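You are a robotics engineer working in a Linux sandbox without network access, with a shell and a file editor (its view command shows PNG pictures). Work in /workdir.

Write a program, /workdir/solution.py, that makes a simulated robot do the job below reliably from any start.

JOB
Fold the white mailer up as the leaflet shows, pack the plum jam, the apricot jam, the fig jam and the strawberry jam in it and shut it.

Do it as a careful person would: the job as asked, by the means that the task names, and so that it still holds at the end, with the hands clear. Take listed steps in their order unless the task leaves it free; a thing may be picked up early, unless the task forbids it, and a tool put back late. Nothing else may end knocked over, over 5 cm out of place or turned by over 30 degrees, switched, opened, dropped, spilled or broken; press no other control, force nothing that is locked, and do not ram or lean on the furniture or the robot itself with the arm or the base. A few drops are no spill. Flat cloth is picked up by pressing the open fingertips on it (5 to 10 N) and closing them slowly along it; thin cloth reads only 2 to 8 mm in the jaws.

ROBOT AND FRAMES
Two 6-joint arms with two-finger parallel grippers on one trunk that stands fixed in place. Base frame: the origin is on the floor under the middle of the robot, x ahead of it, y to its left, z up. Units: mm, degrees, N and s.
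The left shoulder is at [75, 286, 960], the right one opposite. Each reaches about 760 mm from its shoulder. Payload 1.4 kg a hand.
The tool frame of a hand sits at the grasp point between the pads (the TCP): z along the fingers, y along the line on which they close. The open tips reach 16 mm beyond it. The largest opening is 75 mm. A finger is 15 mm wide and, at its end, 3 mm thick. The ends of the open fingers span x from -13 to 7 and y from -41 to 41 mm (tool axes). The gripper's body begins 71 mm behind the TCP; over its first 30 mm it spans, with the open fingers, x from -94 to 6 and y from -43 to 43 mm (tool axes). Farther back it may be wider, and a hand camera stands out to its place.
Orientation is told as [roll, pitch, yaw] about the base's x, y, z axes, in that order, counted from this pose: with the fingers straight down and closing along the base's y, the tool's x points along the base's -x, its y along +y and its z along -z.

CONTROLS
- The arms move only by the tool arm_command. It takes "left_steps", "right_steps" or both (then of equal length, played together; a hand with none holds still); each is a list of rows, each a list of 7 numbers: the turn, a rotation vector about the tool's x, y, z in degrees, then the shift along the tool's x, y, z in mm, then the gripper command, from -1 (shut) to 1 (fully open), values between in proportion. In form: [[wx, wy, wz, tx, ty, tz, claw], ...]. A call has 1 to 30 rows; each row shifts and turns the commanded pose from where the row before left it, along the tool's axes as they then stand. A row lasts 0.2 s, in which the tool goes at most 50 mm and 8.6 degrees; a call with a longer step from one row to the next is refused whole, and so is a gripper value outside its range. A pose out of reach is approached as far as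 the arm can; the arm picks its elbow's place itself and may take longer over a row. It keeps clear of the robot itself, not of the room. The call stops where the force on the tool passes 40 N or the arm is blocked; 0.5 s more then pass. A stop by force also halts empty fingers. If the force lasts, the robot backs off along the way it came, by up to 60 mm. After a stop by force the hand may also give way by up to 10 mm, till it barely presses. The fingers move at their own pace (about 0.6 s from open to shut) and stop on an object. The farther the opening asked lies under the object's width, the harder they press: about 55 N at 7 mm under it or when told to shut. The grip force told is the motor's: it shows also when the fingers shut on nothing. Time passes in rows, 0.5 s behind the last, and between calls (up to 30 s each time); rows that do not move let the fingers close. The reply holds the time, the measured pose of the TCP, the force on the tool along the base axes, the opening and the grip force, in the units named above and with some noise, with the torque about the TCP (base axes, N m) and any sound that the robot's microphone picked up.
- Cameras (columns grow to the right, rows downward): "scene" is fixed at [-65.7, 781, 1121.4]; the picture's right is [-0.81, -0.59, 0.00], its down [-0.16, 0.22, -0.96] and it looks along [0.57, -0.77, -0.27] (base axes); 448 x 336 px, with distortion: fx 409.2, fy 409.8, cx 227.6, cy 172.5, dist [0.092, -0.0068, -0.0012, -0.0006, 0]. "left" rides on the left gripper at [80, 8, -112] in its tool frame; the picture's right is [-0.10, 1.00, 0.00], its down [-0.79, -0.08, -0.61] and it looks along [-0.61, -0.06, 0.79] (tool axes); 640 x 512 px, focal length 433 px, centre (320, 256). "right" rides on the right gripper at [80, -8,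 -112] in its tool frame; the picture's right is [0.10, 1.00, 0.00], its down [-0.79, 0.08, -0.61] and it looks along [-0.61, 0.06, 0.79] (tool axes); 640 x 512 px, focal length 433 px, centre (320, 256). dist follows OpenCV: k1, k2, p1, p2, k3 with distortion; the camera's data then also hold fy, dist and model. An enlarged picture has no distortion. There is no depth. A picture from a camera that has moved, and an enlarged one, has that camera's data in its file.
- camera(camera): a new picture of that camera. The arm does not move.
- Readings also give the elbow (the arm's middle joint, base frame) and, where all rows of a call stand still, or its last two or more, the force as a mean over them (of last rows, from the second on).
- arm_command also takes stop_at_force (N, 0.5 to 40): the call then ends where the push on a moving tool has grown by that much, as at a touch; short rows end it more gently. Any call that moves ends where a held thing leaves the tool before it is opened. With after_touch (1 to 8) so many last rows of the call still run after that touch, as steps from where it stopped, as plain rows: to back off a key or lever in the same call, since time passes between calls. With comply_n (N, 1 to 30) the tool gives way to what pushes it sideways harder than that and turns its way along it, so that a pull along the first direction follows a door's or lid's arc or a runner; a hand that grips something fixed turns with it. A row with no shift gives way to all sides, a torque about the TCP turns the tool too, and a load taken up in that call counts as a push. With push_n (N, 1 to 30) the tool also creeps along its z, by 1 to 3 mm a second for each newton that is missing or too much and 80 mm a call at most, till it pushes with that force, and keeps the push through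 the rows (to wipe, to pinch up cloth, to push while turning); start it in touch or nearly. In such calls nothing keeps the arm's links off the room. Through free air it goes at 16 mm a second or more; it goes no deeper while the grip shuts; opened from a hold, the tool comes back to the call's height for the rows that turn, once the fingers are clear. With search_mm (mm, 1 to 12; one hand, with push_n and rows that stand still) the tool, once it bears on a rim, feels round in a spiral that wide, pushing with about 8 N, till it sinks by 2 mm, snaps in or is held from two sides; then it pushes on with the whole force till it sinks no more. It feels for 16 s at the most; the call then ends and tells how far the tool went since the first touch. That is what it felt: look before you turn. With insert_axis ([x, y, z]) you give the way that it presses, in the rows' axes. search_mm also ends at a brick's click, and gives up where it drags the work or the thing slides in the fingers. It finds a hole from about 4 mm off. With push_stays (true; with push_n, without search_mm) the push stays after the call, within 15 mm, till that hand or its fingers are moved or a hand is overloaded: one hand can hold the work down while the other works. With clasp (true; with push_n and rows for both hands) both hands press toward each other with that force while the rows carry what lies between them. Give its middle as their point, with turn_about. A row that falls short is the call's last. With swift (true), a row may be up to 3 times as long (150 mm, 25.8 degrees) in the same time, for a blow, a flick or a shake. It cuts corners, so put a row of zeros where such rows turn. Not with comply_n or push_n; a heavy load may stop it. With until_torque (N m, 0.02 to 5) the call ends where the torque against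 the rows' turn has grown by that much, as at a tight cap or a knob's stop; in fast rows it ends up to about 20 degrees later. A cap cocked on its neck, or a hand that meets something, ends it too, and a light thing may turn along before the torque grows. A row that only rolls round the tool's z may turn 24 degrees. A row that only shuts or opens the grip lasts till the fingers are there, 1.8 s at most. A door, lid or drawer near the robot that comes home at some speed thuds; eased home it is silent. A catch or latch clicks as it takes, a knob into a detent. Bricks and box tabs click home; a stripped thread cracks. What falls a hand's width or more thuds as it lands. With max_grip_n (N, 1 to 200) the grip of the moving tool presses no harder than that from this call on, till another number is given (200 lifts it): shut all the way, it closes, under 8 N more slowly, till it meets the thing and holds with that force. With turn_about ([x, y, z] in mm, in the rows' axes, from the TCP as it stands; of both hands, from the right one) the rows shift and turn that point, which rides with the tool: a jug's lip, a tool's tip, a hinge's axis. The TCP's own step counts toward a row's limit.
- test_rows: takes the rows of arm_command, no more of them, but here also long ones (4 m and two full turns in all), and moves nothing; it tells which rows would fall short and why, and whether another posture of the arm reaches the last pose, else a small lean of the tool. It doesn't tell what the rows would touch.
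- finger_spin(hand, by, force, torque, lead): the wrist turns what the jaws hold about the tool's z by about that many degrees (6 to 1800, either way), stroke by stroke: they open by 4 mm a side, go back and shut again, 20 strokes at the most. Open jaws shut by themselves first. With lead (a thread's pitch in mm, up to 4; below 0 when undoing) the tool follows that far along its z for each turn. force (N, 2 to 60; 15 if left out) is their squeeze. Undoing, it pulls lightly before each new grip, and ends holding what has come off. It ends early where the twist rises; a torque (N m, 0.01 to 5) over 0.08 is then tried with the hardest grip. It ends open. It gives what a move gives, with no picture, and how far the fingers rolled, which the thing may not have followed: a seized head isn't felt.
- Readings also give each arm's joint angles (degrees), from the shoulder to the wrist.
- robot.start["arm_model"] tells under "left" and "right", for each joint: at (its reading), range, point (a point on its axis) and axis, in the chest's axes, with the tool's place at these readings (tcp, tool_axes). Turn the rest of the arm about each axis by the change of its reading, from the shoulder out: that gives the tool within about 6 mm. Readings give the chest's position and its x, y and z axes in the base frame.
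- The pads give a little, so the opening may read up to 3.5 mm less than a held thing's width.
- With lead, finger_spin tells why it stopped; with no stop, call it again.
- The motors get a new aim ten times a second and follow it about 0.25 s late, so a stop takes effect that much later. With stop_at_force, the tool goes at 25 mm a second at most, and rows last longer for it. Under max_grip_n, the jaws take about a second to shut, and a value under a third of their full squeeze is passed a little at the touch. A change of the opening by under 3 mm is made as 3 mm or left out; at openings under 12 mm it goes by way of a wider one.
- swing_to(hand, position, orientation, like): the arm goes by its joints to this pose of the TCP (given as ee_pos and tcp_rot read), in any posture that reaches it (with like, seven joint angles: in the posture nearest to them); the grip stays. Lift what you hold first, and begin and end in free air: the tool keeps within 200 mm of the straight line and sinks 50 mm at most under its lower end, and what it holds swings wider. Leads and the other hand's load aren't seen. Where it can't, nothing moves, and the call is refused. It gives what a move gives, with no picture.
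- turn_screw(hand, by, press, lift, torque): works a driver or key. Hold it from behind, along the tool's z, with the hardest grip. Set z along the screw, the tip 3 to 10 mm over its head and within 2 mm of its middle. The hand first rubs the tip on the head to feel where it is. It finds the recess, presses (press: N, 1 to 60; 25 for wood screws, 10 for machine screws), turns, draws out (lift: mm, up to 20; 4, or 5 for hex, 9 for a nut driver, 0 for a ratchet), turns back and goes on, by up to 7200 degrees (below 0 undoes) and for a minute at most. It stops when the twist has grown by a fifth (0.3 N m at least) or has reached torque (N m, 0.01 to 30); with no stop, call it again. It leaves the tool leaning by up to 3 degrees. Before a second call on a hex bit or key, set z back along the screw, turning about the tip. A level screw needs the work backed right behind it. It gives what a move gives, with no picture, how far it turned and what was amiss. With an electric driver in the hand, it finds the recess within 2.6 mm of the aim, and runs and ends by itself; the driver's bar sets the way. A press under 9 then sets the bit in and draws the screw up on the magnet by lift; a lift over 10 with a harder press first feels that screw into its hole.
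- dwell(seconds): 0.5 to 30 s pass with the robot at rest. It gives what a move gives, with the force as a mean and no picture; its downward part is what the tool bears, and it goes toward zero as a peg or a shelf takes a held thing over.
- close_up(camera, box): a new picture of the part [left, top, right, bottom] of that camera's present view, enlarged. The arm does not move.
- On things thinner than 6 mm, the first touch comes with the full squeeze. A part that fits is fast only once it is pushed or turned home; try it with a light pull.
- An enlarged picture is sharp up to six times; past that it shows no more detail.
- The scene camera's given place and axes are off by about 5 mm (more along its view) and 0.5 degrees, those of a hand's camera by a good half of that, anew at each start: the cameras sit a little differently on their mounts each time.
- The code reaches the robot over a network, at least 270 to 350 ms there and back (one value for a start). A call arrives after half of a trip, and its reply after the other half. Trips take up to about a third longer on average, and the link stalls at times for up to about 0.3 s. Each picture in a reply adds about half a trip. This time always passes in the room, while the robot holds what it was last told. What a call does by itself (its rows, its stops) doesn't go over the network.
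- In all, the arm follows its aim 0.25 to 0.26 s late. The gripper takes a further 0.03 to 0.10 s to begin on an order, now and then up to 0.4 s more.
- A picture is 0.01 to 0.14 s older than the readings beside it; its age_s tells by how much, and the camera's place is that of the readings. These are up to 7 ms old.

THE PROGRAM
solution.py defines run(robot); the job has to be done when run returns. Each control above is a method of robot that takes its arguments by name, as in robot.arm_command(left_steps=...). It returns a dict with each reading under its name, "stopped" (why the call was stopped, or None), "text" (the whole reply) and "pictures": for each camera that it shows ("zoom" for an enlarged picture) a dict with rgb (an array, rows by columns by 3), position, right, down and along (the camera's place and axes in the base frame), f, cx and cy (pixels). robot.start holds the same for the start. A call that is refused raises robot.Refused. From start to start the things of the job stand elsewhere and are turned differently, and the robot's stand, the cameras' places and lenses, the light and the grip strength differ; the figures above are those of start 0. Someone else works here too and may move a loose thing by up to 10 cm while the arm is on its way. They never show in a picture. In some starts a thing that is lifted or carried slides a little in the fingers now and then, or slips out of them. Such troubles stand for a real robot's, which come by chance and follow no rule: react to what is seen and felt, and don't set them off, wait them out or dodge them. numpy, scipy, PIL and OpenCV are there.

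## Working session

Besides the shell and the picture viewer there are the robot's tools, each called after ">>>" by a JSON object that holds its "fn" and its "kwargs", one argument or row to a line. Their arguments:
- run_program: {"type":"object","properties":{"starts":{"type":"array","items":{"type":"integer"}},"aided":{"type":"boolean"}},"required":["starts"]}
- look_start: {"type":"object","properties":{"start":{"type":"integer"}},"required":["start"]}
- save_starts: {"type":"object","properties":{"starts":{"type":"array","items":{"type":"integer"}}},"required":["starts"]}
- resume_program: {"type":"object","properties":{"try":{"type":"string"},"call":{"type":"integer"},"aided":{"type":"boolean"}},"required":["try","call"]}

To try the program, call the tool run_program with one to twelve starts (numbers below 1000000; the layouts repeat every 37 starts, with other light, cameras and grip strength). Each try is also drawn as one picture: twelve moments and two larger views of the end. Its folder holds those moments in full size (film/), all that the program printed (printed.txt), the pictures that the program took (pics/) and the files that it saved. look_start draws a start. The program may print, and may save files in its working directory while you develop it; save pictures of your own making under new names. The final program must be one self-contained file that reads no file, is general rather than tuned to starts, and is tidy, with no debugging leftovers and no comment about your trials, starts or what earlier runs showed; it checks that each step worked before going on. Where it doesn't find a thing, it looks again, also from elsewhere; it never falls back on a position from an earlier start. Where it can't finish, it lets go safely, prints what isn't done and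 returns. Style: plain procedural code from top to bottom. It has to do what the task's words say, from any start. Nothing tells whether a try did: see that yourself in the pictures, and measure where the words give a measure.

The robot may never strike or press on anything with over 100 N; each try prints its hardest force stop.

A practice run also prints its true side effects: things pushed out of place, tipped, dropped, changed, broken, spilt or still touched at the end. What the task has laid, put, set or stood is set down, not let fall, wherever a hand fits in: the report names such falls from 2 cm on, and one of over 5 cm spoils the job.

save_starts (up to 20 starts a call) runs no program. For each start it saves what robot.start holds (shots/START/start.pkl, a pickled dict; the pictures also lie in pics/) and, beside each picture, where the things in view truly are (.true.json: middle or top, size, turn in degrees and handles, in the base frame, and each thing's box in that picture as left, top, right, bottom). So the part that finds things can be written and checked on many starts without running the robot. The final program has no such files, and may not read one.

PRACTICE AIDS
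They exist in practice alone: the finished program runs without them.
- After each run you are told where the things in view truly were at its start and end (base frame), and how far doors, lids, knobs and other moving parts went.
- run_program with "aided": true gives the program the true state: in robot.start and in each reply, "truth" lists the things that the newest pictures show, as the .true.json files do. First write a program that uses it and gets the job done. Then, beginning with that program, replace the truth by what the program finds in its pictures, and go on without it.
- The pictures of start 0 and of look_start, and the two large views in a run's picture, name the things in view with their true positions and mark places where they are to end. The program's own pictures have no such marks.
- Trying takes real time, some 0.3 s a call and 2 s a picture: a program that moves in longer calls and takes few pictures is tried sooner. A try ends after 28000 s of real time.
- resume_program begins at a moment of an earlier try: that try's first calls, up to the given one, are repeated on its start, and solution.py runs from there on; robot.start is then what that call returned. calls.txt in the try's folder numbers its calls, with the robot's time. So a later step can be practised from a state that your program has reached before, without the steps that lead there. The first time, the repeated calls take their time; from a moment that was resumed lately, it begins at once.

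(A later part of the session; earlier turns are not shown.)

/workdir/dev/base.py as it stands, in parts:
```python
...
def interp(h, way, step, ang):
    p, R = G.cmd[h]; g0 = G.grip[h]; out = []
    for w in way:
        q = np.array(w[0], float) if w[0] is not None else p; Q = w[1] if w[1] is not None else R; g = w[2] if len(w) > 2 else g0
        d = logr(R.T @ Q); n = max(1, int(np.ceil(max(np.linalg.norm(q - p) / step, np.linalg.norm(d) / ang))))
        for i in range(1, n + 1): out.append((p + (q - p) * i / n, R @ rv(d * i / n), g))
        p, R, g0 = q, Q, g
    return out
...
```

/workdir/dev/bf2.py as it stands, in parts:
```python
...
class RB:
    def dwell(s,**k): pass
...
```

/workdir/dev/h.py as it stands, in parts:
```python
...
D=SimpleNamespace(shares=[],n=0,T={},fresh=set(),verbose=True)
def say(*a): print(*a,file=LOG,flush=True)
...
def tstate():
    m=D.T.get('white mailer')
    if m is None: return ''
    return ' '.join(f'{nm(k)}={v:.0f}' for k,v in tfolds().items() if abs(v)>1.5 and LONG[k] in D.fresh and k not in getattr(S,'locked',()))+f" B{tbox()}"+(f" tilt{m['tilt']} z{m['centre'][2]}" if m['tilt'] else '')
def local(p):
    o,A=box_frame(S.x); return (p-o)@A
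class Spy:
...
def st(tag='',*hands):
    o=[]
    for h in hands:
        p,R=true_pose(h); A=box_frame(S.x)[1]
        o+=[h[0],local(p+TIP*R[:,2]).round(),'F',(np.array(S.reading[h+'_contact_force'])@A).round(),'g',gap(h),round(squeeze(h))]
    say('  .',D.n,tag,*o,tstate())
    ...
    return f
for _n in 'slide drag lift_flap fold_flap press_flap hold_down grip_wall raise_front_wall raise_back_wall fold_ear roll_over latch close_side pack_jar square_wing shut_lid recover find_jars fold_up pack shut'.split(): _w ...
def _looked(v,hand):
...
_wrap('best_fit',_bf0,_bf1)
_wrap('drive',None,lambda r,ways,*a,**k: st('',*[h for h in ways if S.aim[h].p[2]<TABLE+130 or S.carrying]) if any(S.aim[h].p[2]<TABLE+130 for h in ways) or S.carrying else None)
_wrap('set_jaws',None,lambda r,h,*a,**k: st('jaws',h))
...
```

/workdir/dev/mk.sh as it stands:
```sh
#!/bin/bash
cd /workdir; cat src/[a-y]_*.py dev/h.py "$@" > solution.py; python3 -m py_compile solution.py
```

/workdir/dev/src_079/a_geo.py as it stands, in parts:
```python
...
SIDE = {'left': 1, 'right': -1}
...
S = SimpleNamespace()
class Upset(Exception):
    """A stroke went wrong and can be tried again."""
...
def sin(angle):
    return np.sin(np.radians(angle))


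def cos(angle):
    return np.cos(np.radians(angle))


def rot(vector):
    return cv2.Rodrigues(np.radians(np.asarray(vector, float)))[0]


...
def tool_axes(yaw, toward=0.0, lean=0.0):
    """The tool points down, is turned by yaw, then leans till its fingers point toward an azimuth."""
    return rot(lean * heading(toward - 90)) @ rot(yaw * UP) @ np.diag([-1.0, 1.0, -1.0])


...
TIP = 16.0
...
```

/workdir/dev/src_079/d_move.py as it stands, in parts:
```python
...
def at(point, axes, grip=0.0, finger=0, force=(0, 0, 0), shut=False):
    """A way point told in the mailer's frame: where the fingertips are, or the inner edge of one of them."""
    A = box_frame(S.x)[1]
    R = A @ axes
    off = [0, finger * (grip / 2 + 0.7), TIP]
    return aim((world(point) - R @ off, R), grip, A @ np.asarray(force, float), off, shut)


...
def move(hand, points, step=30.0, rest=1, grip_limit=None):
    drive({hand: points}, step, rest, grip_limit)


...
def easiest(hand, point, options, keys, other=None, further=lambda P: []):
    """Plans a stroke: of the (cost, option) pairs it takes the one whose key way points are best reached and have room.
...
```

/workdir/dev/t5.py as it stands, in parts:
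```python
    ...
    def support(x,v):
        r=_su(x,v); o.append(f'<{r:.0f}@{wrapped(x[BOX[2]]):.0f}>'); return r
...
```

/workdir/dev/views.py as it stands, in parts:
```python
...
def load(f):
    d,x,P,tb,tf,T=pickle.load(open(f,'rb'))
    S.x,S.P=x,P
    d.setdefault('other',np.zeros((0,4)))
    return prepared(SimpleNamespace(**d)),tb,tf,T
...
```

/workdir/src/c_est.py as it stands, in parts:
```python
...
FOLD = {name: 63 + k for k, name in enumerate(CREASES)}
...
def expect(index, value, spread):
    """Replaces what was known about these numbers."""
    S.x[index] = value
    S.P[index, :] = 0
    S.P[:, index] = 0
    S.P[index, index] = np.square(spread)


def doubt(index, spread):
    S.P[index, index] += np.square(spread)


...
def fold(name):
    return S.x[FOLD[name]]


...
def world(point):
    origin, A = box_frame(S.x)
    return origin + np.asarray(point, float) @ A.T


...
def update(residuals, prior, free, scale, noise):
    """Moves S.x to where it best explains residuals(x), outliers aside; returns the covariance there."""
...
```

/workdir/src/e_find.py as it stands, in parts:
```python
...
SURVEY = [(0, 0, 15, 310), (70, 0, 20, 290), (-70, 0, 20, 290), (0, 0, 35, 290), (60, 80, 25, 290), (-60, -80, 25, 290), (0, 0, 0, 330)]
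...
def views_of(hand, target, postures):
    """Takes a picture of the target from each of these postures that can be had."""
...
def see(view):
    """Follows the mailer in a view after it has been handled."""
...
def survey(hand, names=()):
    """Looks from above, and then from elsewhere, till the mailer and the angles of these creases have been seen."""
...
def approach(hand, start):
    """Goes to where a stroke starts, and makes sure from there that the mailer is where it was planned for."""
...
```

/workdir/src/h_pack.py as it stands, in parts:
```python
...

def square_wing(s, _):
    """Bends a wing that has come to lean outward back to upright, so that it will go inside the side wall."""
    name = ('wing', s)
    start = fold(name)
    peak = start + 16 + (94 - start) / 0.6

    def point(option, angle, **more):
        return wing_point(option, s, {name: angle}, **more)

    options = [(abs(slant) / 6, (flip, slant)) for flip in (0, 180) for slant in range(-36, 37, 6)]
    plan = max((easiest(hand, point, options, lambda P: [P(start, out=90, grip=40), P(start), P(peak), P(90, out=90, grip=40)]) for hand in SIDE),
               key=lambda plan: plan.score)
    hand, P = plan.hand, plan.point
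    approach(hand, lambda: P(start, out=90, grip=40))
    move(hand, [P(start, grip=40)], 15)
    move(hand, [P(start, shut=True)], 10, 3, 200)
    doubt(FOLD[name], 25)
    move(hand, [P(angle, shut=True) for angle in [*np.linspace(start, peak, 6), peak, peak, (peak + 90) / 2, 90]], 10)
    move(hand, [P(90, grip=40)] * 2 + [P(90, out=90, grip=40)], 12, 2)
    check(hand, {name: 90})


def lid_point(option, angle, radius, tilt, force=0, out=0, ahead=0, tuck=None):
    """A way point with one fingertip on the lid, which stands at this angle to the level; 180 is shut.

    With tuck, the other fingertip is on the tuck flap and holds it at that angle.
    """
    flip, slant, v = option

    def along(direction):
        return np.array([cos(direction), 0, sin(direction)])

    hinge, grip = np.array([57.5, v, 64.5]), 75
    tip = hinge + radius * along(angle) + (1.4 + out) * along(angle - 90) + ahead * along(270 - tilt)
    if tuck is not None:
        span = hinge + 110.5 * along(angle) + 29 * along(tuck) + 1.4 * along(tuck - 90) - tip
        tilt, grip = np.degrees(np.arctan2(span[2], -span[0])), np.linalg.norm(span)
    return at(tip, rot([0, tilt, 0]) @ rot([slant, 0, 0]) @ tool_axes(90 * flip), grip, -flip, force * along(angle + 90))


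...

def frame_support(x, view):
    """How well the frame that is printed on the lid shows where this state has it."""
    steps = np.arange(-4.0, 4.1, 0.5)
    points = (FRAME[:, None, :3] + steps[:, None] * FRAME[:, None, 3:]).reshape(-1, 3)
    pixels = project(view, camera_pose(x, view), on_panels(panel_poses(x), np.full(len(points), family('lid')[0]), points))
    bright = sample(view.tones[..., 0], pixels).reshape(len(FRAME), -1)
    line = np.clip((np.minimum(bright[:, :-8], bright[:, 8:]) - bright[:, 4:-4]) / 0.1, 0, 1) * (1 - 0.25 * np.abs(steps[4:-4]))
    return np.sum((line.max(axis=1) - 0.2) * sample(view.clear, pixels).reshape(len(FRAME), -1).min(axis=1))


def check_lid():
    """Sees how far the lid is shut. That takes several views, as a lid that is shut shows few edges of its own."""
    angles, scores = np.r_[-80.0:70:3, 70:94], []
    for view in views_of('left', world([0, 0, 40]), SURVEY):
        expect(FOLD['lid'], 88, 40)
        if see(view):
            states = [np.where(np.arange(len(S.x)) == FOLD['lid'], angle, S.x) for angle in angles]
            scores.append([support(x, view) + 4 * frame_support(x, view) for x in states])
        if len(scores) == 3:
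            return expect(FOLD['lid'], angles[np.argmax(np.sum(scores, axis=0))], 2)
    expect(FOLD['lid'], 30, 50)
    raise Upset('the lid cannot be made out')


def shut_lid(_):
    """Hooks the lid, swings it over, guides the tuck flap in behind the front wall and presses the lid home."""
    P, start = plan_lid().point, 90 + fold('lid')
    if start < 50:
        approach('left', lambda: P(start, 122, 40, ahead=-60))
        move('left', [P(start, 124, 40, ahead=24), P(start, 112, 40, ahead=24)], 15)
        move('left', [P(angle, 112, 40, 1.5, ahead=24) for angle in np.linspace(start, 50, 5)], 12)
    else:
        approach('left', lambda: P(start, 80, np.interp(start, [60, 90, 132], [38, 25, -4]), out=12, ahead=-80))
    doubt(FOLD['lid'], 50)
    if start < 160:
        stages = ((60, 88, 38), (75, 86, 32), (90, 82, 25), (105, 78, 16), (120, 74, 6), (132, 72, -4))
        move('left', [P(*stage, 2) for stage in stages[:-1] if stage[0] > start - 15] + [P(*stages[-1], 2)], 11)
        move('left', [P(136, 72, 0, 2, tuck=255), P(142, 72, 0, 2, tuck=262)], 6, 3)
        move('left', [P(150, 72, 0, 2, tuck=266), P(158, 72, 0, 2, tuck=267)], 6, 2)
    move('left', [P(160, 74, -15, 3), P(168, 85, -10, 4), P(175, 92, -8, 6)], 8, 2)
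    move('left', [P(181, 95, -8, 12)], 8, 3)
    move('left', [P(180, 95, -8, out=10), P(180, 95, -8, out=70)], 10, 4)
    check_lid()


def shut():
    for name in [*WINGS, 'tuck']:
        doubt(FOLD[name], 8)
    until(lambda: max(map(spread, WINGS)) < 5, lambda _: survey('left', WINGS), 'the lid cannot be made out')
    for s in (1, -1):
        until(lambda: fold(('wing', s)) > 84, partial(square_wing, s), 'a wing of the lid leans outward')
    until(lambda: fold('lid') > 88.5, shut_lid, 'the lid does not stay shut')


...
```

View /workdir/pics/m.png

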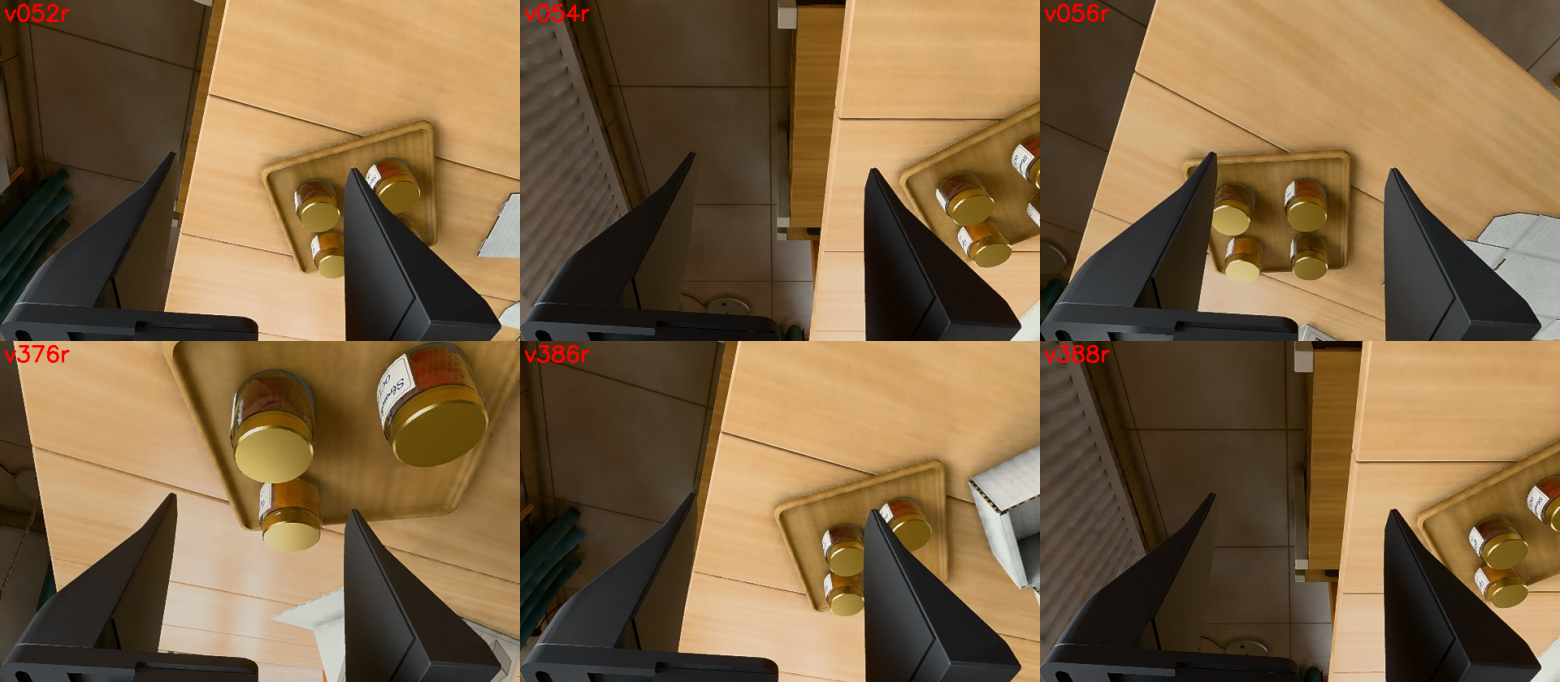

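```bash
cd /workdir; cp -r src dev/src_081; python3 - <<'E'
import re
p='src/h_pack.py'; s=open(p).read()
a=s.index('def lid_point'); b=s.index('def frame_support')
s=s[:a]+'''def lid_point(option, angle, radius, tilt=0, force=2, out=0, ahead=0, tuck=None):
    """A way point with one fingertip on the lid, which stands at this angle to the level; 180 is shut.

    With tuck, the other fingertip is on the tuck flap and holds its crease at that angle.
    """
    flip, slant, v = option

    def along(direction):
        return np.array([cos(direction), 0, sin(direction)])

    hinge, grip = np.array([57.5, v, 64.5]), 75
    tip = hinge + radius * along(angle) + (1.4 + out) * along(angle - 90) + ahead * along(270 - tilt)
    if tuck is not None:
        span = hinge + 110.5 * along(angle) + 35 * along(angle + tuck) + 1.4 * along(angle + tuck - 90) - tip
        tilt, grip = np.degrees(np.arctan2(span[2], -span[0])), min(np.linalg.norm(span), 75)
    return at(tip, rot([0, tilt, 0]) @ rot([slant, 0, 0]) @ tool_axes(90 * flip), grip, -flip, force * along(angle + 90))


def plan_lid():
    start = min(90 + fold('lid'), 50)
    options = [(abs(slant) / 5 + abs(v) / 20, (flip, slant, v)) for flip in (1, -1) for slant in range(-40, 41, 8) for v in (-20, 0, 20)]
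    return easiest('left', lid_point, options, lambda P: [P(start, 122, 40, ahead=-60), P(start, 122, 40, ahead=24), P(180, 95, -8, out=70)],
                   further=lambda P: [P(50, 112, 40, ahead=24), P(90, 92, 27), P(124, 66, 30), P(156, 66, tuck=112), P(180, 95, -8)])


'''+s[b:]
a=s.index('def shut_lid'); b=s.index('def shut():')
s=s[:a]+'''def shut_lid(_):
    """Hooks the lid, swings it over, guides the tuck flap in behind the front wall and presses the lid home."""
    P, start = plan_lid().point, 90 + fold('lid')
    if start < 50:
        approach('left', lambda: P(start, 122, 40, 0, ahead=-60))
        move('left', [P(start, 124, 40, 0, ahead=24), P(start, 112, 40, 0, ahead=24)], 15)
        move('left', [P(angle, 112, 40, ahead=24) for angle in np.linspace(start, 50, 5)], 12)
    else:
        approach('left', lambda: P(start, 92, np.interp(start, [60, 90, 125, 160], [38, 27, 27, -8]), 0, 12, -80))
    doubt(FOLD['lid'], 50)
    if start < 160:
        first = max(start + 2, 124)
        swung = [P(angle, 93, tilt) for angle, tilt in ((60, 38), (75, 32), (90, 27), (105, 26), (118, 30)) if angle > start - 15]
        move('left', swung + [P(first, 80, 154 - first), P(first, 66, tuck=52)], 11)
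        move('left', [P(first + (142 - first) * share, 66, tuck=tuck) for share, tuck in ((0, 70), (0.1, 85), (0.3, 100), (0.6, 115), (1, 122))], 6, 3)
        move('left', [P(150, 66, tuck=119), P(158, 66, tuck=111)], 6, 2)
    move('left', [P(160, 74, -10, 3), P(168, 85, -8, 4), P(175, 92, -8, 6)], 8, 2)
    move('left', [P(181, 95, -8, 12)], 8, 3)
    move('left', [P(180, 95, -8, 0, 10), P(180, 95, -8, 0, 70)], 10, 4)
    check_lid()


'''+s[b:]
open(p,'w').write(s)
E
cat > dev/r.py <<'E'

import glob as _g
def auto_resume(robot):
    for f in sorted(_g.glob('/workdir/runs/*/cp_*.pkl'),reverse=True):
        if not f.split('/')[3][:3] in BATCHES: continue
        n=int(f.split('cp_')[1][:-4]) if f.split('cp_')[1][:-4].isdigit() else -1
        a,b=pickle.load(open(f,'rb')); r=a['reading']
        if abs(r.get('clock',0)-robot.start['clock'])<3 and all(np.allclose(r[h+'_ee_pos'],robot.start[h+'_ee_pos'],atol=1.0) for h in SIDE):
            vars(S).update(a); vars(D).update(b); S.robot=Spy(robot); say('resumed',f); return
    raise SystemExit('no checkpoint')
def run(robot):
    auto_resume(robot)
    try: job()
    except Exception: say('   !! ERROR',traceback.format_exc()[-600:])
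    say('== end',D.n,S.reading.get('clock'),tstate())
E
cat > dev/j.py <<'E'
BATCHES=['081']
def job():
    if S.packed==4: return shut_lid(0)
E
ls runs/081_start55/cp_4* runs/081_start56/cp_[45]*; du -sh runs; dev/mk.sh dev/r.py dev/j.py
```

```text
runs/081_start55/cp_406.pkl
runs/081_start55/cp_423.pkl
runs/081_start55/cp_440.pkl
runs/081_start55/cp_444.pkl
runs/081_start55/cp_454.pkl
runs/081_start55/cp_473.pkl
runs/081_start55/cp_490.pkl
runs/081_start56/cp_415.pkl
runs/081_start56/cp_433.pkl
runs/081_start56/cp_451.pkl
runs/081_start56/cp_455.pkl
runs/081_start56/cp_465.pkl
runs/081_start56/cp_484.pkl
runs/081_start56/cp_50.pkl
runs/081_start56/cp_501.pkl
runs/081_start56/cp_516.pkl
runs/081_start56/cp_52.pkl
5.0G	runs
```

>>> {"fn": "resume_program", "kwargs": {
  "try": "081_start55",
  "call": 454,
  "aided": true
}}

```text
start 55: the program ran to its end; ended at 1295 s after 19 calls; force stops 0; side effects: none; picture: runs/082_start55/film.png
truly, at the start (base frame, mm): white mailer middle [278.0, 58.0, 771.0], turned -83.0 degrees; plum jam middle [507.0, -273.0, 799.0], turned 159.0 degrees; white mailer inside top [282.0, 59.0, 773.0], turned -83.0 degrees; apricot jam middle [439.0, -230.0, 799.0], turned 135.0 degrees; fig jam middle [396.0, -297.0, 799.0], turned 159.0 degrees; strawberry jam middle [463.0, -340.0, 799.0], turned 135.0 degrees; white mailer right outer wall middle [292.0, -61.0, 771.0], turned to -0.0 degrees (shut 90.0, open 0.0); white mailer front wall middle [190.0, 48.0, 771.0], turned to -0.0 degrees (shut 90.0, open 0.0); white mailer right front ear middle [204.0, -61.0, 771.0], turned to -0.0 degrees (shut 90.0, open 0.0); white mailer back wall middle [367.0, 68.0, 771.0], turned to -0.0 degrees (shut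 90.0, open 0.0); white mailer right wall top middle [296.0, -96.0, 771.0], turned to 0.0 degrees (shut 90.0, open 0.0); white mailer right back ear middle [378.0, -41.0, 771.0], turned to 0.0 degrees (shut 90.0, open 0.0); white mailer right inner wall middle [300.0, -130.0, 771.0], turned to 0.0 degrees (shut 90.0, open 0.0); white mailer left outer wall middle [265.0, 178.0, 771.0], turned to -0.0 degrees (shut 90.0, open 0.0); white mailer left front ear middle [179.0, 158.0, 771.0], turned to -0.0 degrees (shut 90.0, open 0.0); jam tray middle [451.0, -285.0, 776.0], turned 147.0 degrees
truly, at the end (base frame, mm): white mailer middle [409.0, 100.0, 771.0], turned -44.0 degrees; white mailer left lid wing middle [357.0, 159.0, 866.0], turned to 87.6 degrees (shut 90.0, open 0.0); white mailer tuck flap middle [384.0, 75.0, 919.0], turned to 64.8 degrees (shut 90.0, open 0.0); white mailer lid middle [426.0, 118.0, 880.0], turned to 37.0 degrees (shut 90.0, open 0.0); white mailer left wall top middle [348.0, 160.0, 835.0], turned to 87.8 degrees (shut 90.0, open 0.0); white mailer left inner wall middle [350.0, 157.0, 804.0], turned to 91.5 degrees (shut 90.0, open 0.0); white mailer left back ear middle [370.0, 183.0, 802.0], turned to 89.5 degrees (shut 90.0, open 0.0); white mailer left outer wall middle [345.0, 162.0, 803.0], turned to 89.6 degrees (shut 90.0, open 0.0); white mailer back wall middle [449.0, 142.0, 803.0], turned to 89.3 degrees (shut 90.0, open 0.0); white mailer front wall middle [369.0, 59.0, 803.0], turned to 90.7 degrees (shut 90.0, open 0.0); white mailer right wall top middle [470.0, 41.0, 835.0], turned to 85.2 degrees (shut 90.0, open 0.0); white mailer right outer wall middle [472.0, 38.0, 803.0], turned to 89.6 degrees (shut 90.0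, open 0.0); jam tray middle [451.0, -285.0, 776.0], turned 147.0 degrees; mailer leaflet middle [746.0, 75.0, 903.0], turned -93.0 degrees
truly, parts that move: white mailer right outer wall turns from 90 (shut) to 0 (open) degrees: -0 at the start, -0.1 to 91.9 on the way, 89.6 at the end; white mailer front wall turns from 90 (shut) to 0 (open) degrees: -0 at the start, -0 to 156.4 on the way, 90.7 at the end; white mailer right front ear turns from 90 (shut) to 0 (open) degrees: -0 at the start, -55.1 to 168.7 on the way, 89.5 at the end; white mailer back wall turns from 90 (shut) to 0 (open) degrees: -0 at the start, -0.2 to 161 on the way, 89.3 at the end; white mailer right wall top turns from 90 (shut) to 0 (open) degrees: 0 at the start, -0.1 to 89.1 on the way, 85.2 at the end; white mailer right back ear turns from 90 (shut) to 0 (open) degrees: 0 at the start, -40.6 to 172 on the way, 89.5 at the end; white mailer right inner wall turns from 90 (shut) to 0 (open) degrees: 0 at the start, 0 to 124.9 on the way, 93.6 at the end; white mailer left outer wall turns from 90 (shut) to 0 (open) degrees: -0 at the start, -0.5 to 90.5 on the way, 89.6 at the end
```

```bash
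cd /workdir; cut -c1-170 $(ls -d runs/082*)/log.txt; df -h /workdir | tail -1
```

```text
resumed /workdir/runs/081_start55/cp_454.pkl
== 454 t1233 shut_lid 0 [401. 104.  52.]
  fit 458 l [0.69]  moved [ 2.  4. -0.] off [0. 9. 2.]
  . 459  l [118.  21.  96.] F [3. 1. 2.] g 74.8 0 wL=88 lid=-76 wR=93 tuck=67 B[405.  90.  51.]
  . 462  l [-28.  24.  98.] F [-2.  0.  2.] g 42.6 1 wL=88 lid=64 wR=93 tuck=91 B[410.  93.  49.]
  . 463  l [-35.  25.  75.] F [-2.  1.  3.] g 48.9 1 wL=89 lid=78 tuck=84 B[410.  93.  49.]
  . 464  l [-69.  26.  65.] F [3. 4. 7.] g 75.0 0 wL=89 lid=86 tuck=52 B[409.  93.  49.]
  . 465  l [-68.  28.  57.] F [-1.  9. 26.] g 75.0 0 wL=89 lid=87 tuck=32 B[409.  93.  49.]
  fit 468 l [0.67]  moved [-14.  -5.   1.] off [-2.  6.  2.] lid=37~0/37
  fit 470 l [0.72]  moved [-2. -1. -0.] off [-2.  7.  1.] lid=37~0/37
  fit 473 l [0.86]  moved [ 1. -1. -0.] off [-3.  7.  1.] lid=38~1/37
  lid seen at 37.0 wL=88 lid=37 wR=93 tuck=65 B[409. 100.  46.]
== end 473 1294.4 wL=88 lid=37 wR=93 tuck=65 B[409. 100.  46.]
/dev/vda        252G  6.6G   75G   9% /
```

```bash
cd /workdir; sed -i 's/def lid_point(option, angle, radius, tilt=0, force=2, /def lid_point(option, angle, radius, tilt=0, force=0, /' src/h_pack.py; sed -i 's/S.aim\[h\].p\[2\]<TABLE+130/S.aim[h].p[2]<TABLE+getattr(D,"zlog",130)/g' dev/h.py; cat > dev/j.py <<'E'
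BATCHES=['081']
def job():
    D.zlog=200
    if S.packed==4: return shut_lid(0)
E
dev/mk.sh dev/r.py dev/j.py; grep -n "def lid_point" solution.py
```

```text
1816:def lid_point(option, angle, radius, tilt=0, force=0, out=0, ahead=0, tuck=None):
```

>>> {"fn": "resume_program", "kwargs": {
  "try": "081_start55",
  "call": 454,
  "aided": true
}}

```text
start 55: the program ran to its end; ended at 1295 s after 19 calls; force stops 0; side effects: none; picture: runs/083_start55/film.png
truly, at the start (base frame, mm): white mailer middle [278.0, 58.0, 771.0], turned -83.0 degrees; plum jam middle [507.0, -273.0, 799.0], turned 159.0 degrees; white mailer inside top [282.0, 59.0, 773.0], turned -83.0 degrees; apricot jam middle [439.0, -230.0, 799.0], turned 135.0 degrees; fig jam middle [396.0, -297.0, 799.0], turned 159.0 degrees; strawberry jam middle [463.0, -340.0, 799.0], turned 135.0 degrees; white mailer right outer wall middle [292.0, -61.0, 771.0], turned to -0.0 degrees (shut 90.0, open 0.0); white mailer front wall middle [190.0, 48.0, 771.0], turned to -0.0 degrees (shut 90.0, open 0.0); white mailer right front ear middle [204.0, -61.0, 771.0], turned to -0.0 degrees (shut 90.0, open 0.0); white mailer back wall middle [367.0, 68.0, 771.0], turned to -0.0 degrees (shut 90.0, open 0.0); white mailer right wall top middle [296.0, -96.0, 771.0], turned to 0.0 degrees (shut 90.0, open 0.0); white mailer right back ear middle [378.0, -41.0, 771.0], turned to 0.0 degrees (shut 90.0, open 0.0); white mailer right inner wall middle [300.0, -130.0, 771.0], turned to 0.0 degrees (shut 90.0, open 0.0); white mailer left outer wall middle [265.0, 178.0, 771.0], turned to -0.0 degrees (shut 90.0, open 0.0); white mailer left front ear middle [179.0, 158.0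, 771.0], turned to -0.0 degrees (shut 90.0, open 0.0); jam tray middle [451.0, -285.0, 776.0], turned 147.0 degrees
truly, at the end (base frame, mm): white mailer middle [410.0, 101.0, 771.0], turned -42.0 degrees; white mailer left lid wing middle [356.0, 157.0, 866.0], turned to 87.6 degrees (shut 90.0, open 0.0); white mailer tuck flap middle [386.0, 75.0, 919.0], turned to 66.1 degrees (shut 90.0, open 0.0); white mailer lid middle [426.0, 120.0, 880.0], turned to 36.8 degrees (shut 90.0, open 0.0); white mailer left wall top middle [346.0, 158.0, 835.0], turned to 87.9 degrees (shut 90.0, open 0.0); white mailer left back ear middle [368.0, 182.0, 802.0], turned to 89.5 degrees (shut 90.0, open 0.0); white mailer left outer wall middle [344.0, 160.0, 803.0], turned to 89.6 degrees (shut 90.0, open 0.0); white mailer back wall middle [448.0, 144.0, 803.0], turned to 89.3 degrees (shut 90.0, open 0.0); white mailer front wall middle [372.0, 58.0, 803.0], turned to 90.7 degrees (shut 90.0, open 0.0); white mailer right wall top middle [473.0, 44.0, 835.0], turned to 85.3 degrees (shut 90.0, open 0.0); white mailer right outer wall middle [476.0, 42.0, 803.0], turned to 89.6 degrees (shut 90.0, open 0.0); jam tray middle [451.0, -285.0, 776.0], turned 147.0 degrees; mailer leaflet middle [746.0, 75.0, 903.0], turned -93.0 degrees
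truly, parts that move: white mailer right outer wall turns from 90 (shut) to 0 (open) degrees: -0 at the start, -0 to 89.6 on the way, 89.6 at the end; white mailer front wall turns from 90 (shut) to 0 (open) degrees: -0 at the start, -0 to 90.7 on the way, 90.7 at the end; white mailer right front ear turns from 90 (shut) to 0 (open) degrees: -0 at the start, -0 to -0 on the way, -0 at the end; white mailer back wall turns from 90 (shut) to 0 (open) degrees: -0 at the start, -0 to 89.3 on the way, 89.3 at the end; white mailer right wall top turns from 90 (shut) to 0 (open) degrees: 0 at the start, 0 to 85.7 on the way, 85.3 at the end; white mailer right back ear turns from 90 (shut) to 0 (open) degrees: 0 at the start, 0 to 0 on the way, 0 at the end; white mailer right inner wall turns from 90 (shut) to 0 (open) degrees: 0 at the start, 0 to 94.1 on the way, 94.1 at the end; white mailer left outer wall turns from 90 (shut) to 0 (open) degrees: -0 at the start, -0 to 89.6 on the way, 89.6 at the end
```

```bash
cd /workdir; cut -c1-170 $(ls -d runs/0* | tail -1)/log.txt
```

```text
resumed /workdir/runs/081_start55/cp_454.pkl
== 454 t1233 shut_lid 0 [401. 104.  52.]
  . 457  l [185.  18. 164.] F [-3.  2. -0.] g 74.8 0 wL=88 lid=-76 wR=93 tuck=66 B[405.  91.  51.]
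  fit 458 l [0.7]  moved [ 2.  4. -0.] off [-0.  9.  2.]
  . 459  l [118.  22.  96.] F [ 2.  1. -1.] g 74.8 0 wL=88 lid=-76 wR=93 tuck=67 B[405.  91.  51.]
  . 460  l [ 83.  21. 155.] F [ 3. -2. -1.] g 74.8 0 wL=88 lid=-40 wR=93 tuck=67 B[405.  91.  51.]
  . 461  l [ -8.  19. 140.] F [0. 0. 2.] g 74.8 0 wL=88 lid=31 wR=93 tuck=67 B[405.  91.  51.]
  . 462  l [-23.  19. 103.] F [-2.  1.  2.] g 43.1 1 wL=88 lid=60 wR=93 tuck=95 B[405.  91.  51.]
  . 463  l [-33.  19.  80.] F [-1.  3.  3.] g 46.5 2 wL=89 lid=74 wR=93 tuck=88 B[405.  91.  51.]
  . 464  l [-69.  26.  65.] F [1. 2. 9.] g 75.0 1 wL=89 lid=86 wR=93 tuck=51 B[405.  91.  51.]
  . 465  l [-68.  28.  57.] F [-3. 10. 27.] g 75.0 1 wL=89 lid=87 wR=93 tuck=31 B[405.  91.  51.]
  . 466  l [-75.  18. 134.] F [ 0. -1. -2.] g 74.8 0 wL=88 lid=47 wR=93 tuck=55 B[405.  91.  51.]
  . 467  l [-16.  93. 174.] F [-1.  2. -0.] g 74.8 0 wL=88 lid=37 wR=93 tuck=66 B[405.  91.  51.]
  fit 468 l [0.69]  moved [-12.  -3.   0.] off [-2.  5.  2.] lid=37~0/37
  . 469  l [-64.  51. 160.] F [ 0. -1.  1.] g 74.8 0 wL=88 lid=37 wR=93 tuck=66 B[410. 101.  48.]
  fit 470 l [0.67]  moved [-1. -1. -0.] off [-2.  6.  2.] lid=37~0/37
  . 472  l [ 23.  65. 162.] F [-0.  0.  0.] g 74.8 0 wL=88 lid=37 wR=93 tuck=66 B[410. 101.  48.]
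  fit 473 l [0.86]  moved [ 0. -1.  0.] off [-3.  7.  1.] lid=38~1/37
  lid seen at 37.0 wL=88 lid=37 wR=93 tuck=66 B[410. 101.  48.]
== end 473 1294.1 wL=88 lid=37 wR=93 tuck=66 B[410. 101.  48.]
```

```bash
cd /workdir; python3 - <<'E'
p='src/h_pack.py'; s=open(p).read()
s=s.replace("span = hinge + 110.5 * along(angle) + 35 * along(angle + tuck)","span = hinge + 110.5 * along(angle) + np.interp(tuck, [70, 130], [44, 35]) * along(angle + tuck)")
open(p,'w').write(s)
E
cat > dev/j.py <<'E'
BATCHES=['081']
def job():
    D.zlog=200
    P, start = plan_lid().point, 90 + fold('lid')
    say(P.args)
    if start < 50:
        approach('left', lambda: P(start, 122, 40, 0, ahead=-60))
        move('left', [P(start, 124, 40, 0, ahead=24), P(start, 112, 40, 0, ahead=24)], 15)
        move('left', [P(angle, 112, 40, ahead=24) for angle in np.linspace(start, 50, 5)], 12)
    else:
        approach('left', lambda: P(start, 92, np.interp(start, [60, 90, 125, 160], [38, 27, 27, -8]), 0, 12, -80))
    first = max(start + 2, 120)
    swung = [P(angle, 93, tilt) for angle, tilt in ((60, 38), (75, 32), (90, 27), (105, 26), (116, 32)) if angle > start - 15]
    move('left', swung + [P(first, 74, tuck=52)], 11)
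    for a,r,t in ((120,72,70),(121,70,90),(123,68,110),(126,66,128),(130,66,138),(140,66,135),(150,66,126),(158,66,117)):
        w=P(max(a,first),r,tuck=t); say('want',a,t,local(w.p+TIP*w.R[:,2]).round(),round(w.grip))
        move('left',[w],6,1)
    move('left', [P(160, 74, -10, 3), P(168, 85, -8, 4), P(175, 92, -8, 6)], 8, 2)
    move('left', [P(181, 95, -8, 12)], 8, 3)
    move('left', [P(180, 95, -8, 0, 10), P(180, 95, -8, 0, 70)], 10, 4)
    S.robot.dwell(seconds=5); st('end')
E
dev/mk.sh dev/r.py dev/j.py; cat > dev/last.sh <<'E'
#!/bin/bash
cd /workdir; sed 's/\. \+/ /g' $(ls -d runs/[0-9]* | tail -1)/log.txt | cut -c1-${1:-130}
E
chmod +x dev/last.sh
```

```text
(no output)
```

>>> {"fn": "resume_program", "kwargs": {
  "try": "081_start55",
  "call": 454,
  "aided": true
}}

```text
start 55: the program ran to its end; ended at 1288 s after 19 calls; force stops 0; side effects: none; picture: runs/084_start55/film.png
truly, at the start (base frame, mm): white mailer middle [278.0, 58.0, 771.0], turned -83.0 degrees; plum jam middle [507.0, -273.0, 799.0], turned 159.0 degrees; white mailer inside top [282.0, 59.0, 773.0], turned -83.0 degrees; apricot jam middle [439.0, -230.0, 799.0], turned 135.0 degrees; fig jam middle [396.0, -297.0, 799.0], turned 159.0 degrees; strawberry jam middle [463.0, -340.0, 799.0], turned 135.0 degrees; white mailer right outer wall middle [292.0, -61.0, 771.0], turned to -0.0 degrees (shut 90.0, open 0.0); white mailer front wall middle [190.0, 48.0, 771.0], turned to -0.0 degrees (shut 90.0, open 0.0); white mailer right front ear middle [204.0, -61.0, 771.0], turned to -0.0 degrees (shut 90.0, open 0.0); white mailer back wall middle [367.0, 68.0, 771.0], turned to -0.0 degrees (shut 90.0, open 0.0); white mailer right wall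 top middle [296.0, -96.0, 771.0], turned to 0.0 degrees (shut 90.0, open 0.0); white mailer right back ear middle [378.0, -41.0, 771.0], turned to 0.0 degrees (shut 90.0, open 0.0); white mailer right inner wall middle [300.0, -130.0, 771.0], turned to 0.0 degrees (shut 90.0, open 0.0); white mailer left outer wall middle [265.0, 178.0, 771.0], turned to -0.0 degrees (shut 90.0, open 0.0); white mailer left front ear middle [179.0, 158.0, 771.0], turned to -0.0 degrees (shut 90.0, open 0.0); jam tray middle [451.0, -285.0, 776.0], turned 147.0 degrees
truly, at the end (base frame, mm): white mailer lid middle [406.0, 90.0, 832.0], turned to 91.5 degrees (shut 90.0, open 0.0); white mailer front wall middle [369.0, 45.0, 803.0], turned to 89.3 degrees (shut 90.0, open 0.0); white mailer tuck flap middle [371.0, 47.0, 802.0], turned to 88.1 degrees (shut 90.0, open 0.0); white mailer left wall top middle [339.0, 143.0, 835.0], turned to 87.8 degrees (shut 90.0, open 0.0); white mailer left outer wall middle [336.0, 145.0, 803.0], turned to 89.6 degrees (shut 90.0, open 0.0); white mailer right wall top middle [472.0, 37.0, 835.0], turned to 85.1 degrees (shut 90.0, open 0.0); white mailer right lid wing middle [465.0, 44.0, 809.0], turned to 93.0 degrees (shut 90.0, open 0.0); white mailer right inner wall middle [469.0, 39.0, 804.0], turned to 94.2 degrees (shut 90.0, open 0.0); white mailer back wall middle [441.0, 134.0, 803.0], turned to 90.9 degrees (shut 90.0, open 0.0); white mailer right outer wall middle [475.0, 35.0, 803.0], turned to 89.6 degrees (shut 90.0, open 0.0); jam tray middle [451.0, -285.0, 776.0], turned 147.0 degrees; mailer leaflet middle [746.0, 75.0, 903.0], turned -93.0 degrees
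truly, parts that move: white mailer right outer wall turns from 90 (shut) to 0 (open) degrees: -0 at the start, -0 to 89.6 on the way, 89.6 at the end; white mailer front wall turns from 90 (shut) to 0 (open) degrees: -0 at the start, -0 to 89.3 on the way, 89.3 at the end; white mailer right front ear turns from 90 (shut) to 0 (open) degrees: -0 at the start, -0 to -0 on the way, -0 at the end; white mailer back wall turns from 90 (shut) to 0 (open) degrees: -0 at the start, -0 to 90.9 on the way, 90.9 at the end; white mailer right wall top turns from 90 (shut) to 0 (open) degrees: 0 at the start, 0 to 85.7 on the way, 85.1 at the end; white mailer right back ear turns from 90 (shut) to 0 (open) degrees: 0 at the start, 0 to 0 on the way, 0 at the end; white mailer right inner wall turns from 90 (shut) to 0 (open) degrees: 0 at the start, 0 to 94.2 on the way, 94.2 at the end; white mailer left outer wall turns from 90 (shut) to 0 (open) degrees: -0 at the start, -0 to 89.6 on the way, 89.6 at the end
```

```bash
cd /workdir; dev/last.sh
```

```text
resumed /workdir/runs/081_start55/cp_454.pkl
((-1, -40, 20),)
   457  l [185 18 164.] F [-3 2 -0.] g 74.8 0 wL=88 lid=-76 wR=93 tuck=66 B[405 91 51.]
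  fit 458 l [0.69]  moved [ 1 4 -0.] off [1 9 2.]
   459  l [118 21 96.] F [ 2 0 -1.] g 74.8 0 wL=88 lid=-76 wR=93 tuck=67 B[405 91 51.]
   460  l [ 83 21 155.] F [ 3 -1 -0.] g 74.8 0 wL=88 lid=-40 wR=93 tuck=67 B[405 91 51.]
   461  l [-12 19 147.] F [ 1 -1 0.] g 74.8 0 wL=88 lid=30 wR=93 tuck=67 B[405 91 51.]
want 120 70 [-10 20 141.] 69
   462  l [-14 20 142.] F [ 0 -3 1.] g 68.7 0 wL=88 lid=30 wR=93 tuck=68 B[405 91 51.]
want 121 90 [ -7 20 132.] 60
   463  l [-13 20 134.] F [-1 -3 2.] g 60.1 1 wL=88 lid=35 wR=93 tuck=81 B[405 91 51.]
want 123 110 [ -3 20 125.] 49
   464  l [-13 20 127.] F [-0 -0 3.] g 47.7 2 wL=88 lid=40 wR=93 tuck=96 B[405 91 51.]
want 126 128 [ -0 20 120.] 38
   465  l [-12 19 123.] F [-2 2 5.] g 38.6 2 wL=88 lid=43 wR=93 tuck=111 B[405 91 51.]
want 130 138 [ -1 20 115.] 32
   466  l [-11 19 117.] F [-2 0 4.] g 31.4 2 wL=88 lid=47 wR=93 tuck=130 B[405 91 51.]
want 140 135 [-10 20 104.] 34
   467  l [-19 20 105.] F [-4 1 4.] g 32.3 3 wL=88 lid=56 wR=93 tuck=129 B[405 91 51.]
want 150 126 [-18 20 91.] 40
   468  l [-25 19 91.] F [-2 0 3.] g 37.8 2 wL=88 lid=65 wR=93 tuck=122 B[405 91 51.]
want 158 117 [-24 20 79.] 45
   469  l [-28 20 79.] F [-1 0 2.] g 45.5 2 wL=89 lid=72 wR=93 tuck=113 B[405 91 51.]
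   470  l [-73 29 59.] F [1 2 3.] g 75.0 1 wL=89 lid=91 wR=93 tuck=88 B[405 91 51.]
   471  l [-71 30 53.] F [-2 8 23.] g 75.0 1 wL=89 lid=92 wR=93 tuck=88 B[405 91 51.]
   472  l [-76 18 132.] F [-2 -1 -1.] g 74.8 0 wL=89 lid=92 wR=93 tuck=88 B[405 91 51.]
   473 end wL=89 lid=92 wR=93 tuck=88 B[405 91 51.]
== end 473 1281.9 wL=89 lid=92 wR=93 tuck=88 B[405 91 51.]
```

```bash
cd /workdir; python3 - <<'E'
p='src/h_pack.py'; s=open(p).read()
a=s.index("        first = max(start + 2, 124)"); b=s.index("    move('left', [P(160, 74, -10, 3)")
s=s[:a]+'''        first = np.clip(start + 2, 120, 140)
        swung = [P(angle, 93, tilt) for angle, tilt in ((60, 38), (75, 32), (90, 27), (105, 26), (116, 32)) if angle > start - 15]
        move('left', swung + [P(first, 74, tuck=52)], 11)
        tucking = [P(max(angle, first), radius, tuck=tuck) for angle, radius, tuck in TUCKING]
        move('left', tucking[:5], 6, 3)
        move('left', tucking[5:], 6, 2)
'''+s[b:]
s=s.replace('''

def square_wing''','''
# How the tuck flap is pinched in and lowered behind the front wall: the lid's angle, where it is touched, and the tuck's crease.
TUCKING = [(120, 72, 70), (121, 70, 90), (123, 68, 110), (126, 66, 128), (130, 66, 138), (140, 66, 135), (150, 66, 126), (158, 66, 117)]


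def square_wing''',1)
s=s.replace("P(90, 92, 27), P(124, 66, 30), P(156, 66, tuck=112)","P(90, 92, 27), P(120, 74, tuck=52), P(158, 66, tuck=117)")
open(p,'w').write(s)
E
cat > dev/j.py <<'E'
BATCHES=['081']
def job():
    D.zlog=150
    global TUCKING
    good=TUCKING
    TUCKING=[(a,r,60) for a,r,t in good]
    shut_lid(0)
    TUCKING=good
    shut()
E
dev/mk.sh dev/r.py dev/j.py
```

```text
(no output)
```

>>> {"fn": "resume_program", "kwargs": {
  "try": "081_start55",
  "call": 454,
  "aided": true
}}

```text
start 55: the program ran to its end; ended at 1534 s after 92 calls; force stops 0; side effects: none; picture: runs/085_start55/film.png
truly, at the start (base frame, mm): white mailer middle [278.0, 58.0, 771.0], turned -83.0 degrees; plum jam middle [507.0, -273.0, 799.0], turned 159.0 degrees; white mailer inside top [282.0, 59.0, 773.0], turned -83.0 degrees; apricot jam middle [439.0, -230.0, 799.0], turned 135.0 degrees; fig jam middle [396.0, -297.0, 799.0], turned 159.0 degrees; strawberry jam middle [463.0, -340.0, 799.0], turned 135.0 degrees; white mailer right outer wall middle [292.0, -61.0, 771.0], turned to -0.0 degrees (shut 90.0, open 0.0); white mailer front wall middle [190.0, 48.0, 771.0], turned to -0.0 degrees (shut 90.0, open 0.0); white mailer right front ear middle [204.0, -61.0, 771.0], turned to -0.0 degrees (shut 90.0, open 0.0); white mailer back wall middle [367.0, 68.0, 771.0], turned to -0.0 degrees (shut 90.0, open 0.0); white mailer right wall top middle [296.0, -96.0, 771.0], turned to 0.0 degrees (shut 90.0, open 0.0); white mailer right back ear middle [378.0, -41.0, 771.0], turned to 0.0 degrees (shut 90.0, open 0.0); white mailer right inner wall middle [300.0, -130.0, 771.0], turned to 0.0 degrees (shut 90.0, open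 0.0); white mailer left outer wall middle [265.0, 178.0, 771.0], turned to -0.0 degrees (shut 90.0, open 0.0); white mailer left front ear middle [179.0, 158.0, 771.0], turned to -0.0 degrees (shut 90.0, open 0.0); jam tray middle [451.0, -285.0, 776.0], turned 147.0 degrees
truly, at the end (base frame, mm): white mailer middle [453.0, 146.0, 771.0], turned -35.0 degrees; white mailer left lid wing middle [390.0, 192.0, 860.0], turned to 87.8 degrees (shut 90.0, open 0.0); white mailer tuck flap middle [426.0, 108.0, 914.0], turned to 52.6 degrees (shut 90.0, open 0.0); white mailer lid middle [464.0, 161.0, 876.0], turned to 41.8 degrees (shut 90.0, open 0.0); white mailer left wall top middle [383.0, 195.0, 835.0], turned to 86.9 degrees (shut 90.0, open 0.0); white mailer left inner wall middle [386.0, 193.0, 804.0], turned to 92.5 degrees (shut 90.0, open 0.0); white mailer left outer wall middle [381.0, 197.0, 803.0], turned to 89.6 degrees (shut 90.0, open 0.0); white mailer left back ear middle [401.0, 221.0, 801.0], turned to 89.5 degrees (shut 90.0, open 0.0); white mailer back wall middle [486.0, 193.0, 803.0], turned to 90.8 degrees (shut 90.0, open 0.0); white mailer front wall middle [420.0, 99.0, 803.0], turned to 90.7 degrees (shut 90.0, open 0.0); white mailer right wall top middle [523.0, 97.0, 835.0], turned to 84.4 degrees (shut 90.0, open 0.0); white mailer right outer wall middle [525.0, 95.0, 803.0], turned to 89.6 degrees (shut 90.0, open 0.0); jam tray middle [451.0, -285.0, 776.0], turned 147.0 degrees; mailer leaflet middle [746.0, 75.0, 903.0], turned -93.0 degrees
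truly, parts that move: white mailer right outer wall turns from 90 (shut) to 0 (open) degrees: -0 at the start, -0 to 89.6 on the way, 89.6 at the end; white mailer front wall turns from 90 (shut) to 0 (open) degrees: -0 at the start, -0 to 90.8 on the way, 90.7 at the end; white mailer right front ear turns from 90 (shut) to 0 (open) degrees: -0 at the start, -0 to 89.5 on the way, 89.5 at the end; white mailer back wall turns from 90 (shut) to 0 (open) degrees: -0 at the start, -0 to 91.2 on the way, 90.8 at the end; white mailer right wall top turns from 90 (shut) to 0 (open) degrees: 0 at the start, 0 to 85.7 on the way, 84.4 at the end; white mailer right back ear turns from 90 (shut) to 0 (open) degrees: 0 at the start, 0 to 0 on the way, 0 at the end; white mailer right inner wall turns from 90 (shut) to 0 (open) degrees: 0 at the start, 0 to 94.9 on the way, 94.9 at the end; white mailer left outer wall turns from 90 (shut) to 0 (open) degrees: -0 at the start, -0 to 89.6 on the way, 89.6 at the end
```

```bash
cd /workdir; dev/last.sh | tail -32
```

```text
  fit 531 l [0.78]  moved [ 1 -1 0.] off [-6 7 1.] lid=45~1/42 wL=94~2/88WRONG
  lid seen at 43.0 wL=88 lid=42 wR=93 tuck=51 B[439 130 54.]
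== 531 t1480 shut_lid 3 [433 137 55.]
  fit 533 l [0.88]  moved [-3 1 0.] off [-3 8 1.] wL=94~2/88WRONG
   534  l [-32 2 128.] F [0 0 1.] g 75.0 0 wL=88 lid=45 wR=93 tuck=52 B[439 130 54.]
   535  l [-12 -3 112.] F [-2 1 2.] g 32.9 1 wL=88 lid=61 wR=93 tuck=75 B[439 130 54.]
   536  l [-28 -1 79.] F [-1 -1 2.] g 44.0 0 wL=89 lid=77 wR=93 tuck=71 B[439 130 54.]
   537  l [-69 6 65.] F [ 1 3 10.] g 75.0 0 wL=89 lid=87 wR=93 tuck=45 B[439 130 54.]
   538  l [-69 8 57.] F [-1 6 24.] g 75.0 0 wL=89 lid=88 wR=93 tuck=27 B[439 130 54.]
   539  l [-74 -2 133.] F [ 0 1 -1.] g 75.0 0 wL=88 lid=47 wR=93 tuck=51 B[439 130 54.]
  fit 541 l [0.59, 0.59, 0.59]  moved [-18 4 1.] off [-4 4 1.] lid=44~0/42 wL=96~1/88WRONG
  fit 543 l [0.52, 0.53, 0.48]  moved [-19 -0 0.] off [ 7 20 1.] lid=82~1/42WRONG wL=95~2/88WRONG
  fit 546 l [0.7]  moved [18 -2 -1.] off [-5 6 1.] lid=89~1/42WRONG wL=95~2/88WRONG
  lid seen at 43.0 wL=88 lid=42 wR=93 tuck=53 B[453 146 55.]
   !! UNFINISHED 546 the lid does not stay shut
   !! ERROR Traceback (most recent call last):
  File "solution.py", line 2045, in run
    try: job()
         ~~~^^
  File "solution.py", line 2056, in job
    shut()
    ~~~~^^
  File "solution.py", line 1995, in g
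    r=f(*a,**k)
  File "solution.py", line 1897, in shut
    until(lambda: fold('lid') > 88.5, shut_lid, 'the lid does not stay shut')
    ~~~~~^^^^^^^^^^^^^^^^^^^^^^^^^^^^^^^^^^^^^^^^^^^^^^^^^^^^^^^^^^^^^^^^^^^^
  File "solution.py", line 1116, in until
    raise Unfinished(what)
<run_path>.Unfinished: the lid does not stay shut

== end 546 1533.1 wL=88 lid=42 wR=93 tuck=53 B[453 146 55.]
```

```bash
cd /workdir; python3 - <<'E'
p='src/h_pack.py'; s=open(p).read()
a=s.index("def check_lid"); b=s.index("def shut_lid")
s=s[:a]+'''def check_lid():
    """Sees how far the lid is shut. That takes several views, as a lid that is shut shows few edges of its own.

    Between the views the lid counts as standing, so that the hand keeps clear of it.
    """
    angles, scores = np.r_[-80.0:70:3, 70:94], []
    expect(FOLD['lid'], 25, 50)
    for view in views_of('left', world([0, 0, 40]), [(*posture[:3], posture[3] + 30) for posture in SURVEY]):
        expect(FOLD['lid'], 88, 40)
        if see(view):
            states = [np.where(np.arange(len(S.x)) == FOLD['lid'], angle, S.x) for angle in angles]
            scores.append([support(x, view) + 4 * frame_support(x, view) for x in states])
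        if len(scores) == 3:
            return expect(FOLD['lid'], angles[np.argmax(np.sum(scores, axis=0))], 2)
        expect(FOLD['lid'], 25, 50)
    raise Upset('the lid cannot be made out')


def reopen_lid():
    """Pushes a half-open lid back by the edge of its tuck flap, which gives both creases their spring again."""
    def point(option, u, z):
        flip, slant, v = option
        return at([u, v, z], rot([0, 30, 0]) @ rot([slant, 0, 0]) @ tool_axes(90 * flip))

    P = easiest('left', point, LID_POSTURES, lambda P: [P(-105, 170), P(-105, 118)], further=lambda P: [P(35, 118), P(-40, 175)]).point
    approach('left', lambda: P(-105, 170))
    doubt([FOLD['lid'], FOLD['tuck']], 35)
    move('left', [P(-105, 118), P(35, 118), P(35, 118), P(-60, 118), P(-75, 175)], 12, 2)
    for name, angle in (('lid', 10), ('tuck', 75)):
        expect(FOLD[name], angle, 20)
    survey('left', ['lid'])


'''+s[b:]
s=s.replace('''    options = [(abs(slant) / 5 + abs(v) / 20, (flip, slant, v)) for flip in (1, -1) for slant in range(-40, 41, 8) for v in (-20, 0, 20)]
    return easiest('left', lid_point, options,''','''    return easiest('left', lid_point, LID_POSTURES,''')
s=s.replace('''# How the tuck flap is pinched''','''LID_POSTURES = [(abs(slant) / 5 + abs(v) / 20, (flip, slant, v)) for flip in (1, -1) for slant in range(-40, 41, 8) for v in (-20, 0, 20)]
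# How the tuck flap is pinched''')
s=s.replace('''    P, start = plan_lid().point, 90 + fold('lid')
    if start < 50:''','''    if 22 < fold('lid') < 70:
        reopen_lid()
    P, start = plan_lid().point, 90 + fold('lid')
    if start < 50:''')
s=s.replace("P(180, 95, -8, 0, 70)], 10, 4)","P(180, 95, -8, 0, 70), P(180, 95, 0, 0, 115)], 12, 2)")
s=s.replace("P(180, 95, -8, out=70)],","P(180, 95, out=115)],")
open(p,'w').write(s)
E
sed -i 's/square_wing shut_lid/square_wing reopen_lid shut_lid/' dev/h.py
cat > dev/j.py <<'E'
BATCHES=['081','085']
def job():
    D.zlog=150
    shut_lid(1)
E
dev/mk.sh dev/r.py dev/j.py; ls runs/085_start55/cp*
```

```text
runs/085_start55/cp_454.pkl
runs/085_start55/cp_473.pkl
runs/085_start55/cp_485.pkl
runs/085_start55/cp_501.pkl
runs/085_start55/cp_516.pkl
runs/085_start55/cp_531.pkl
```

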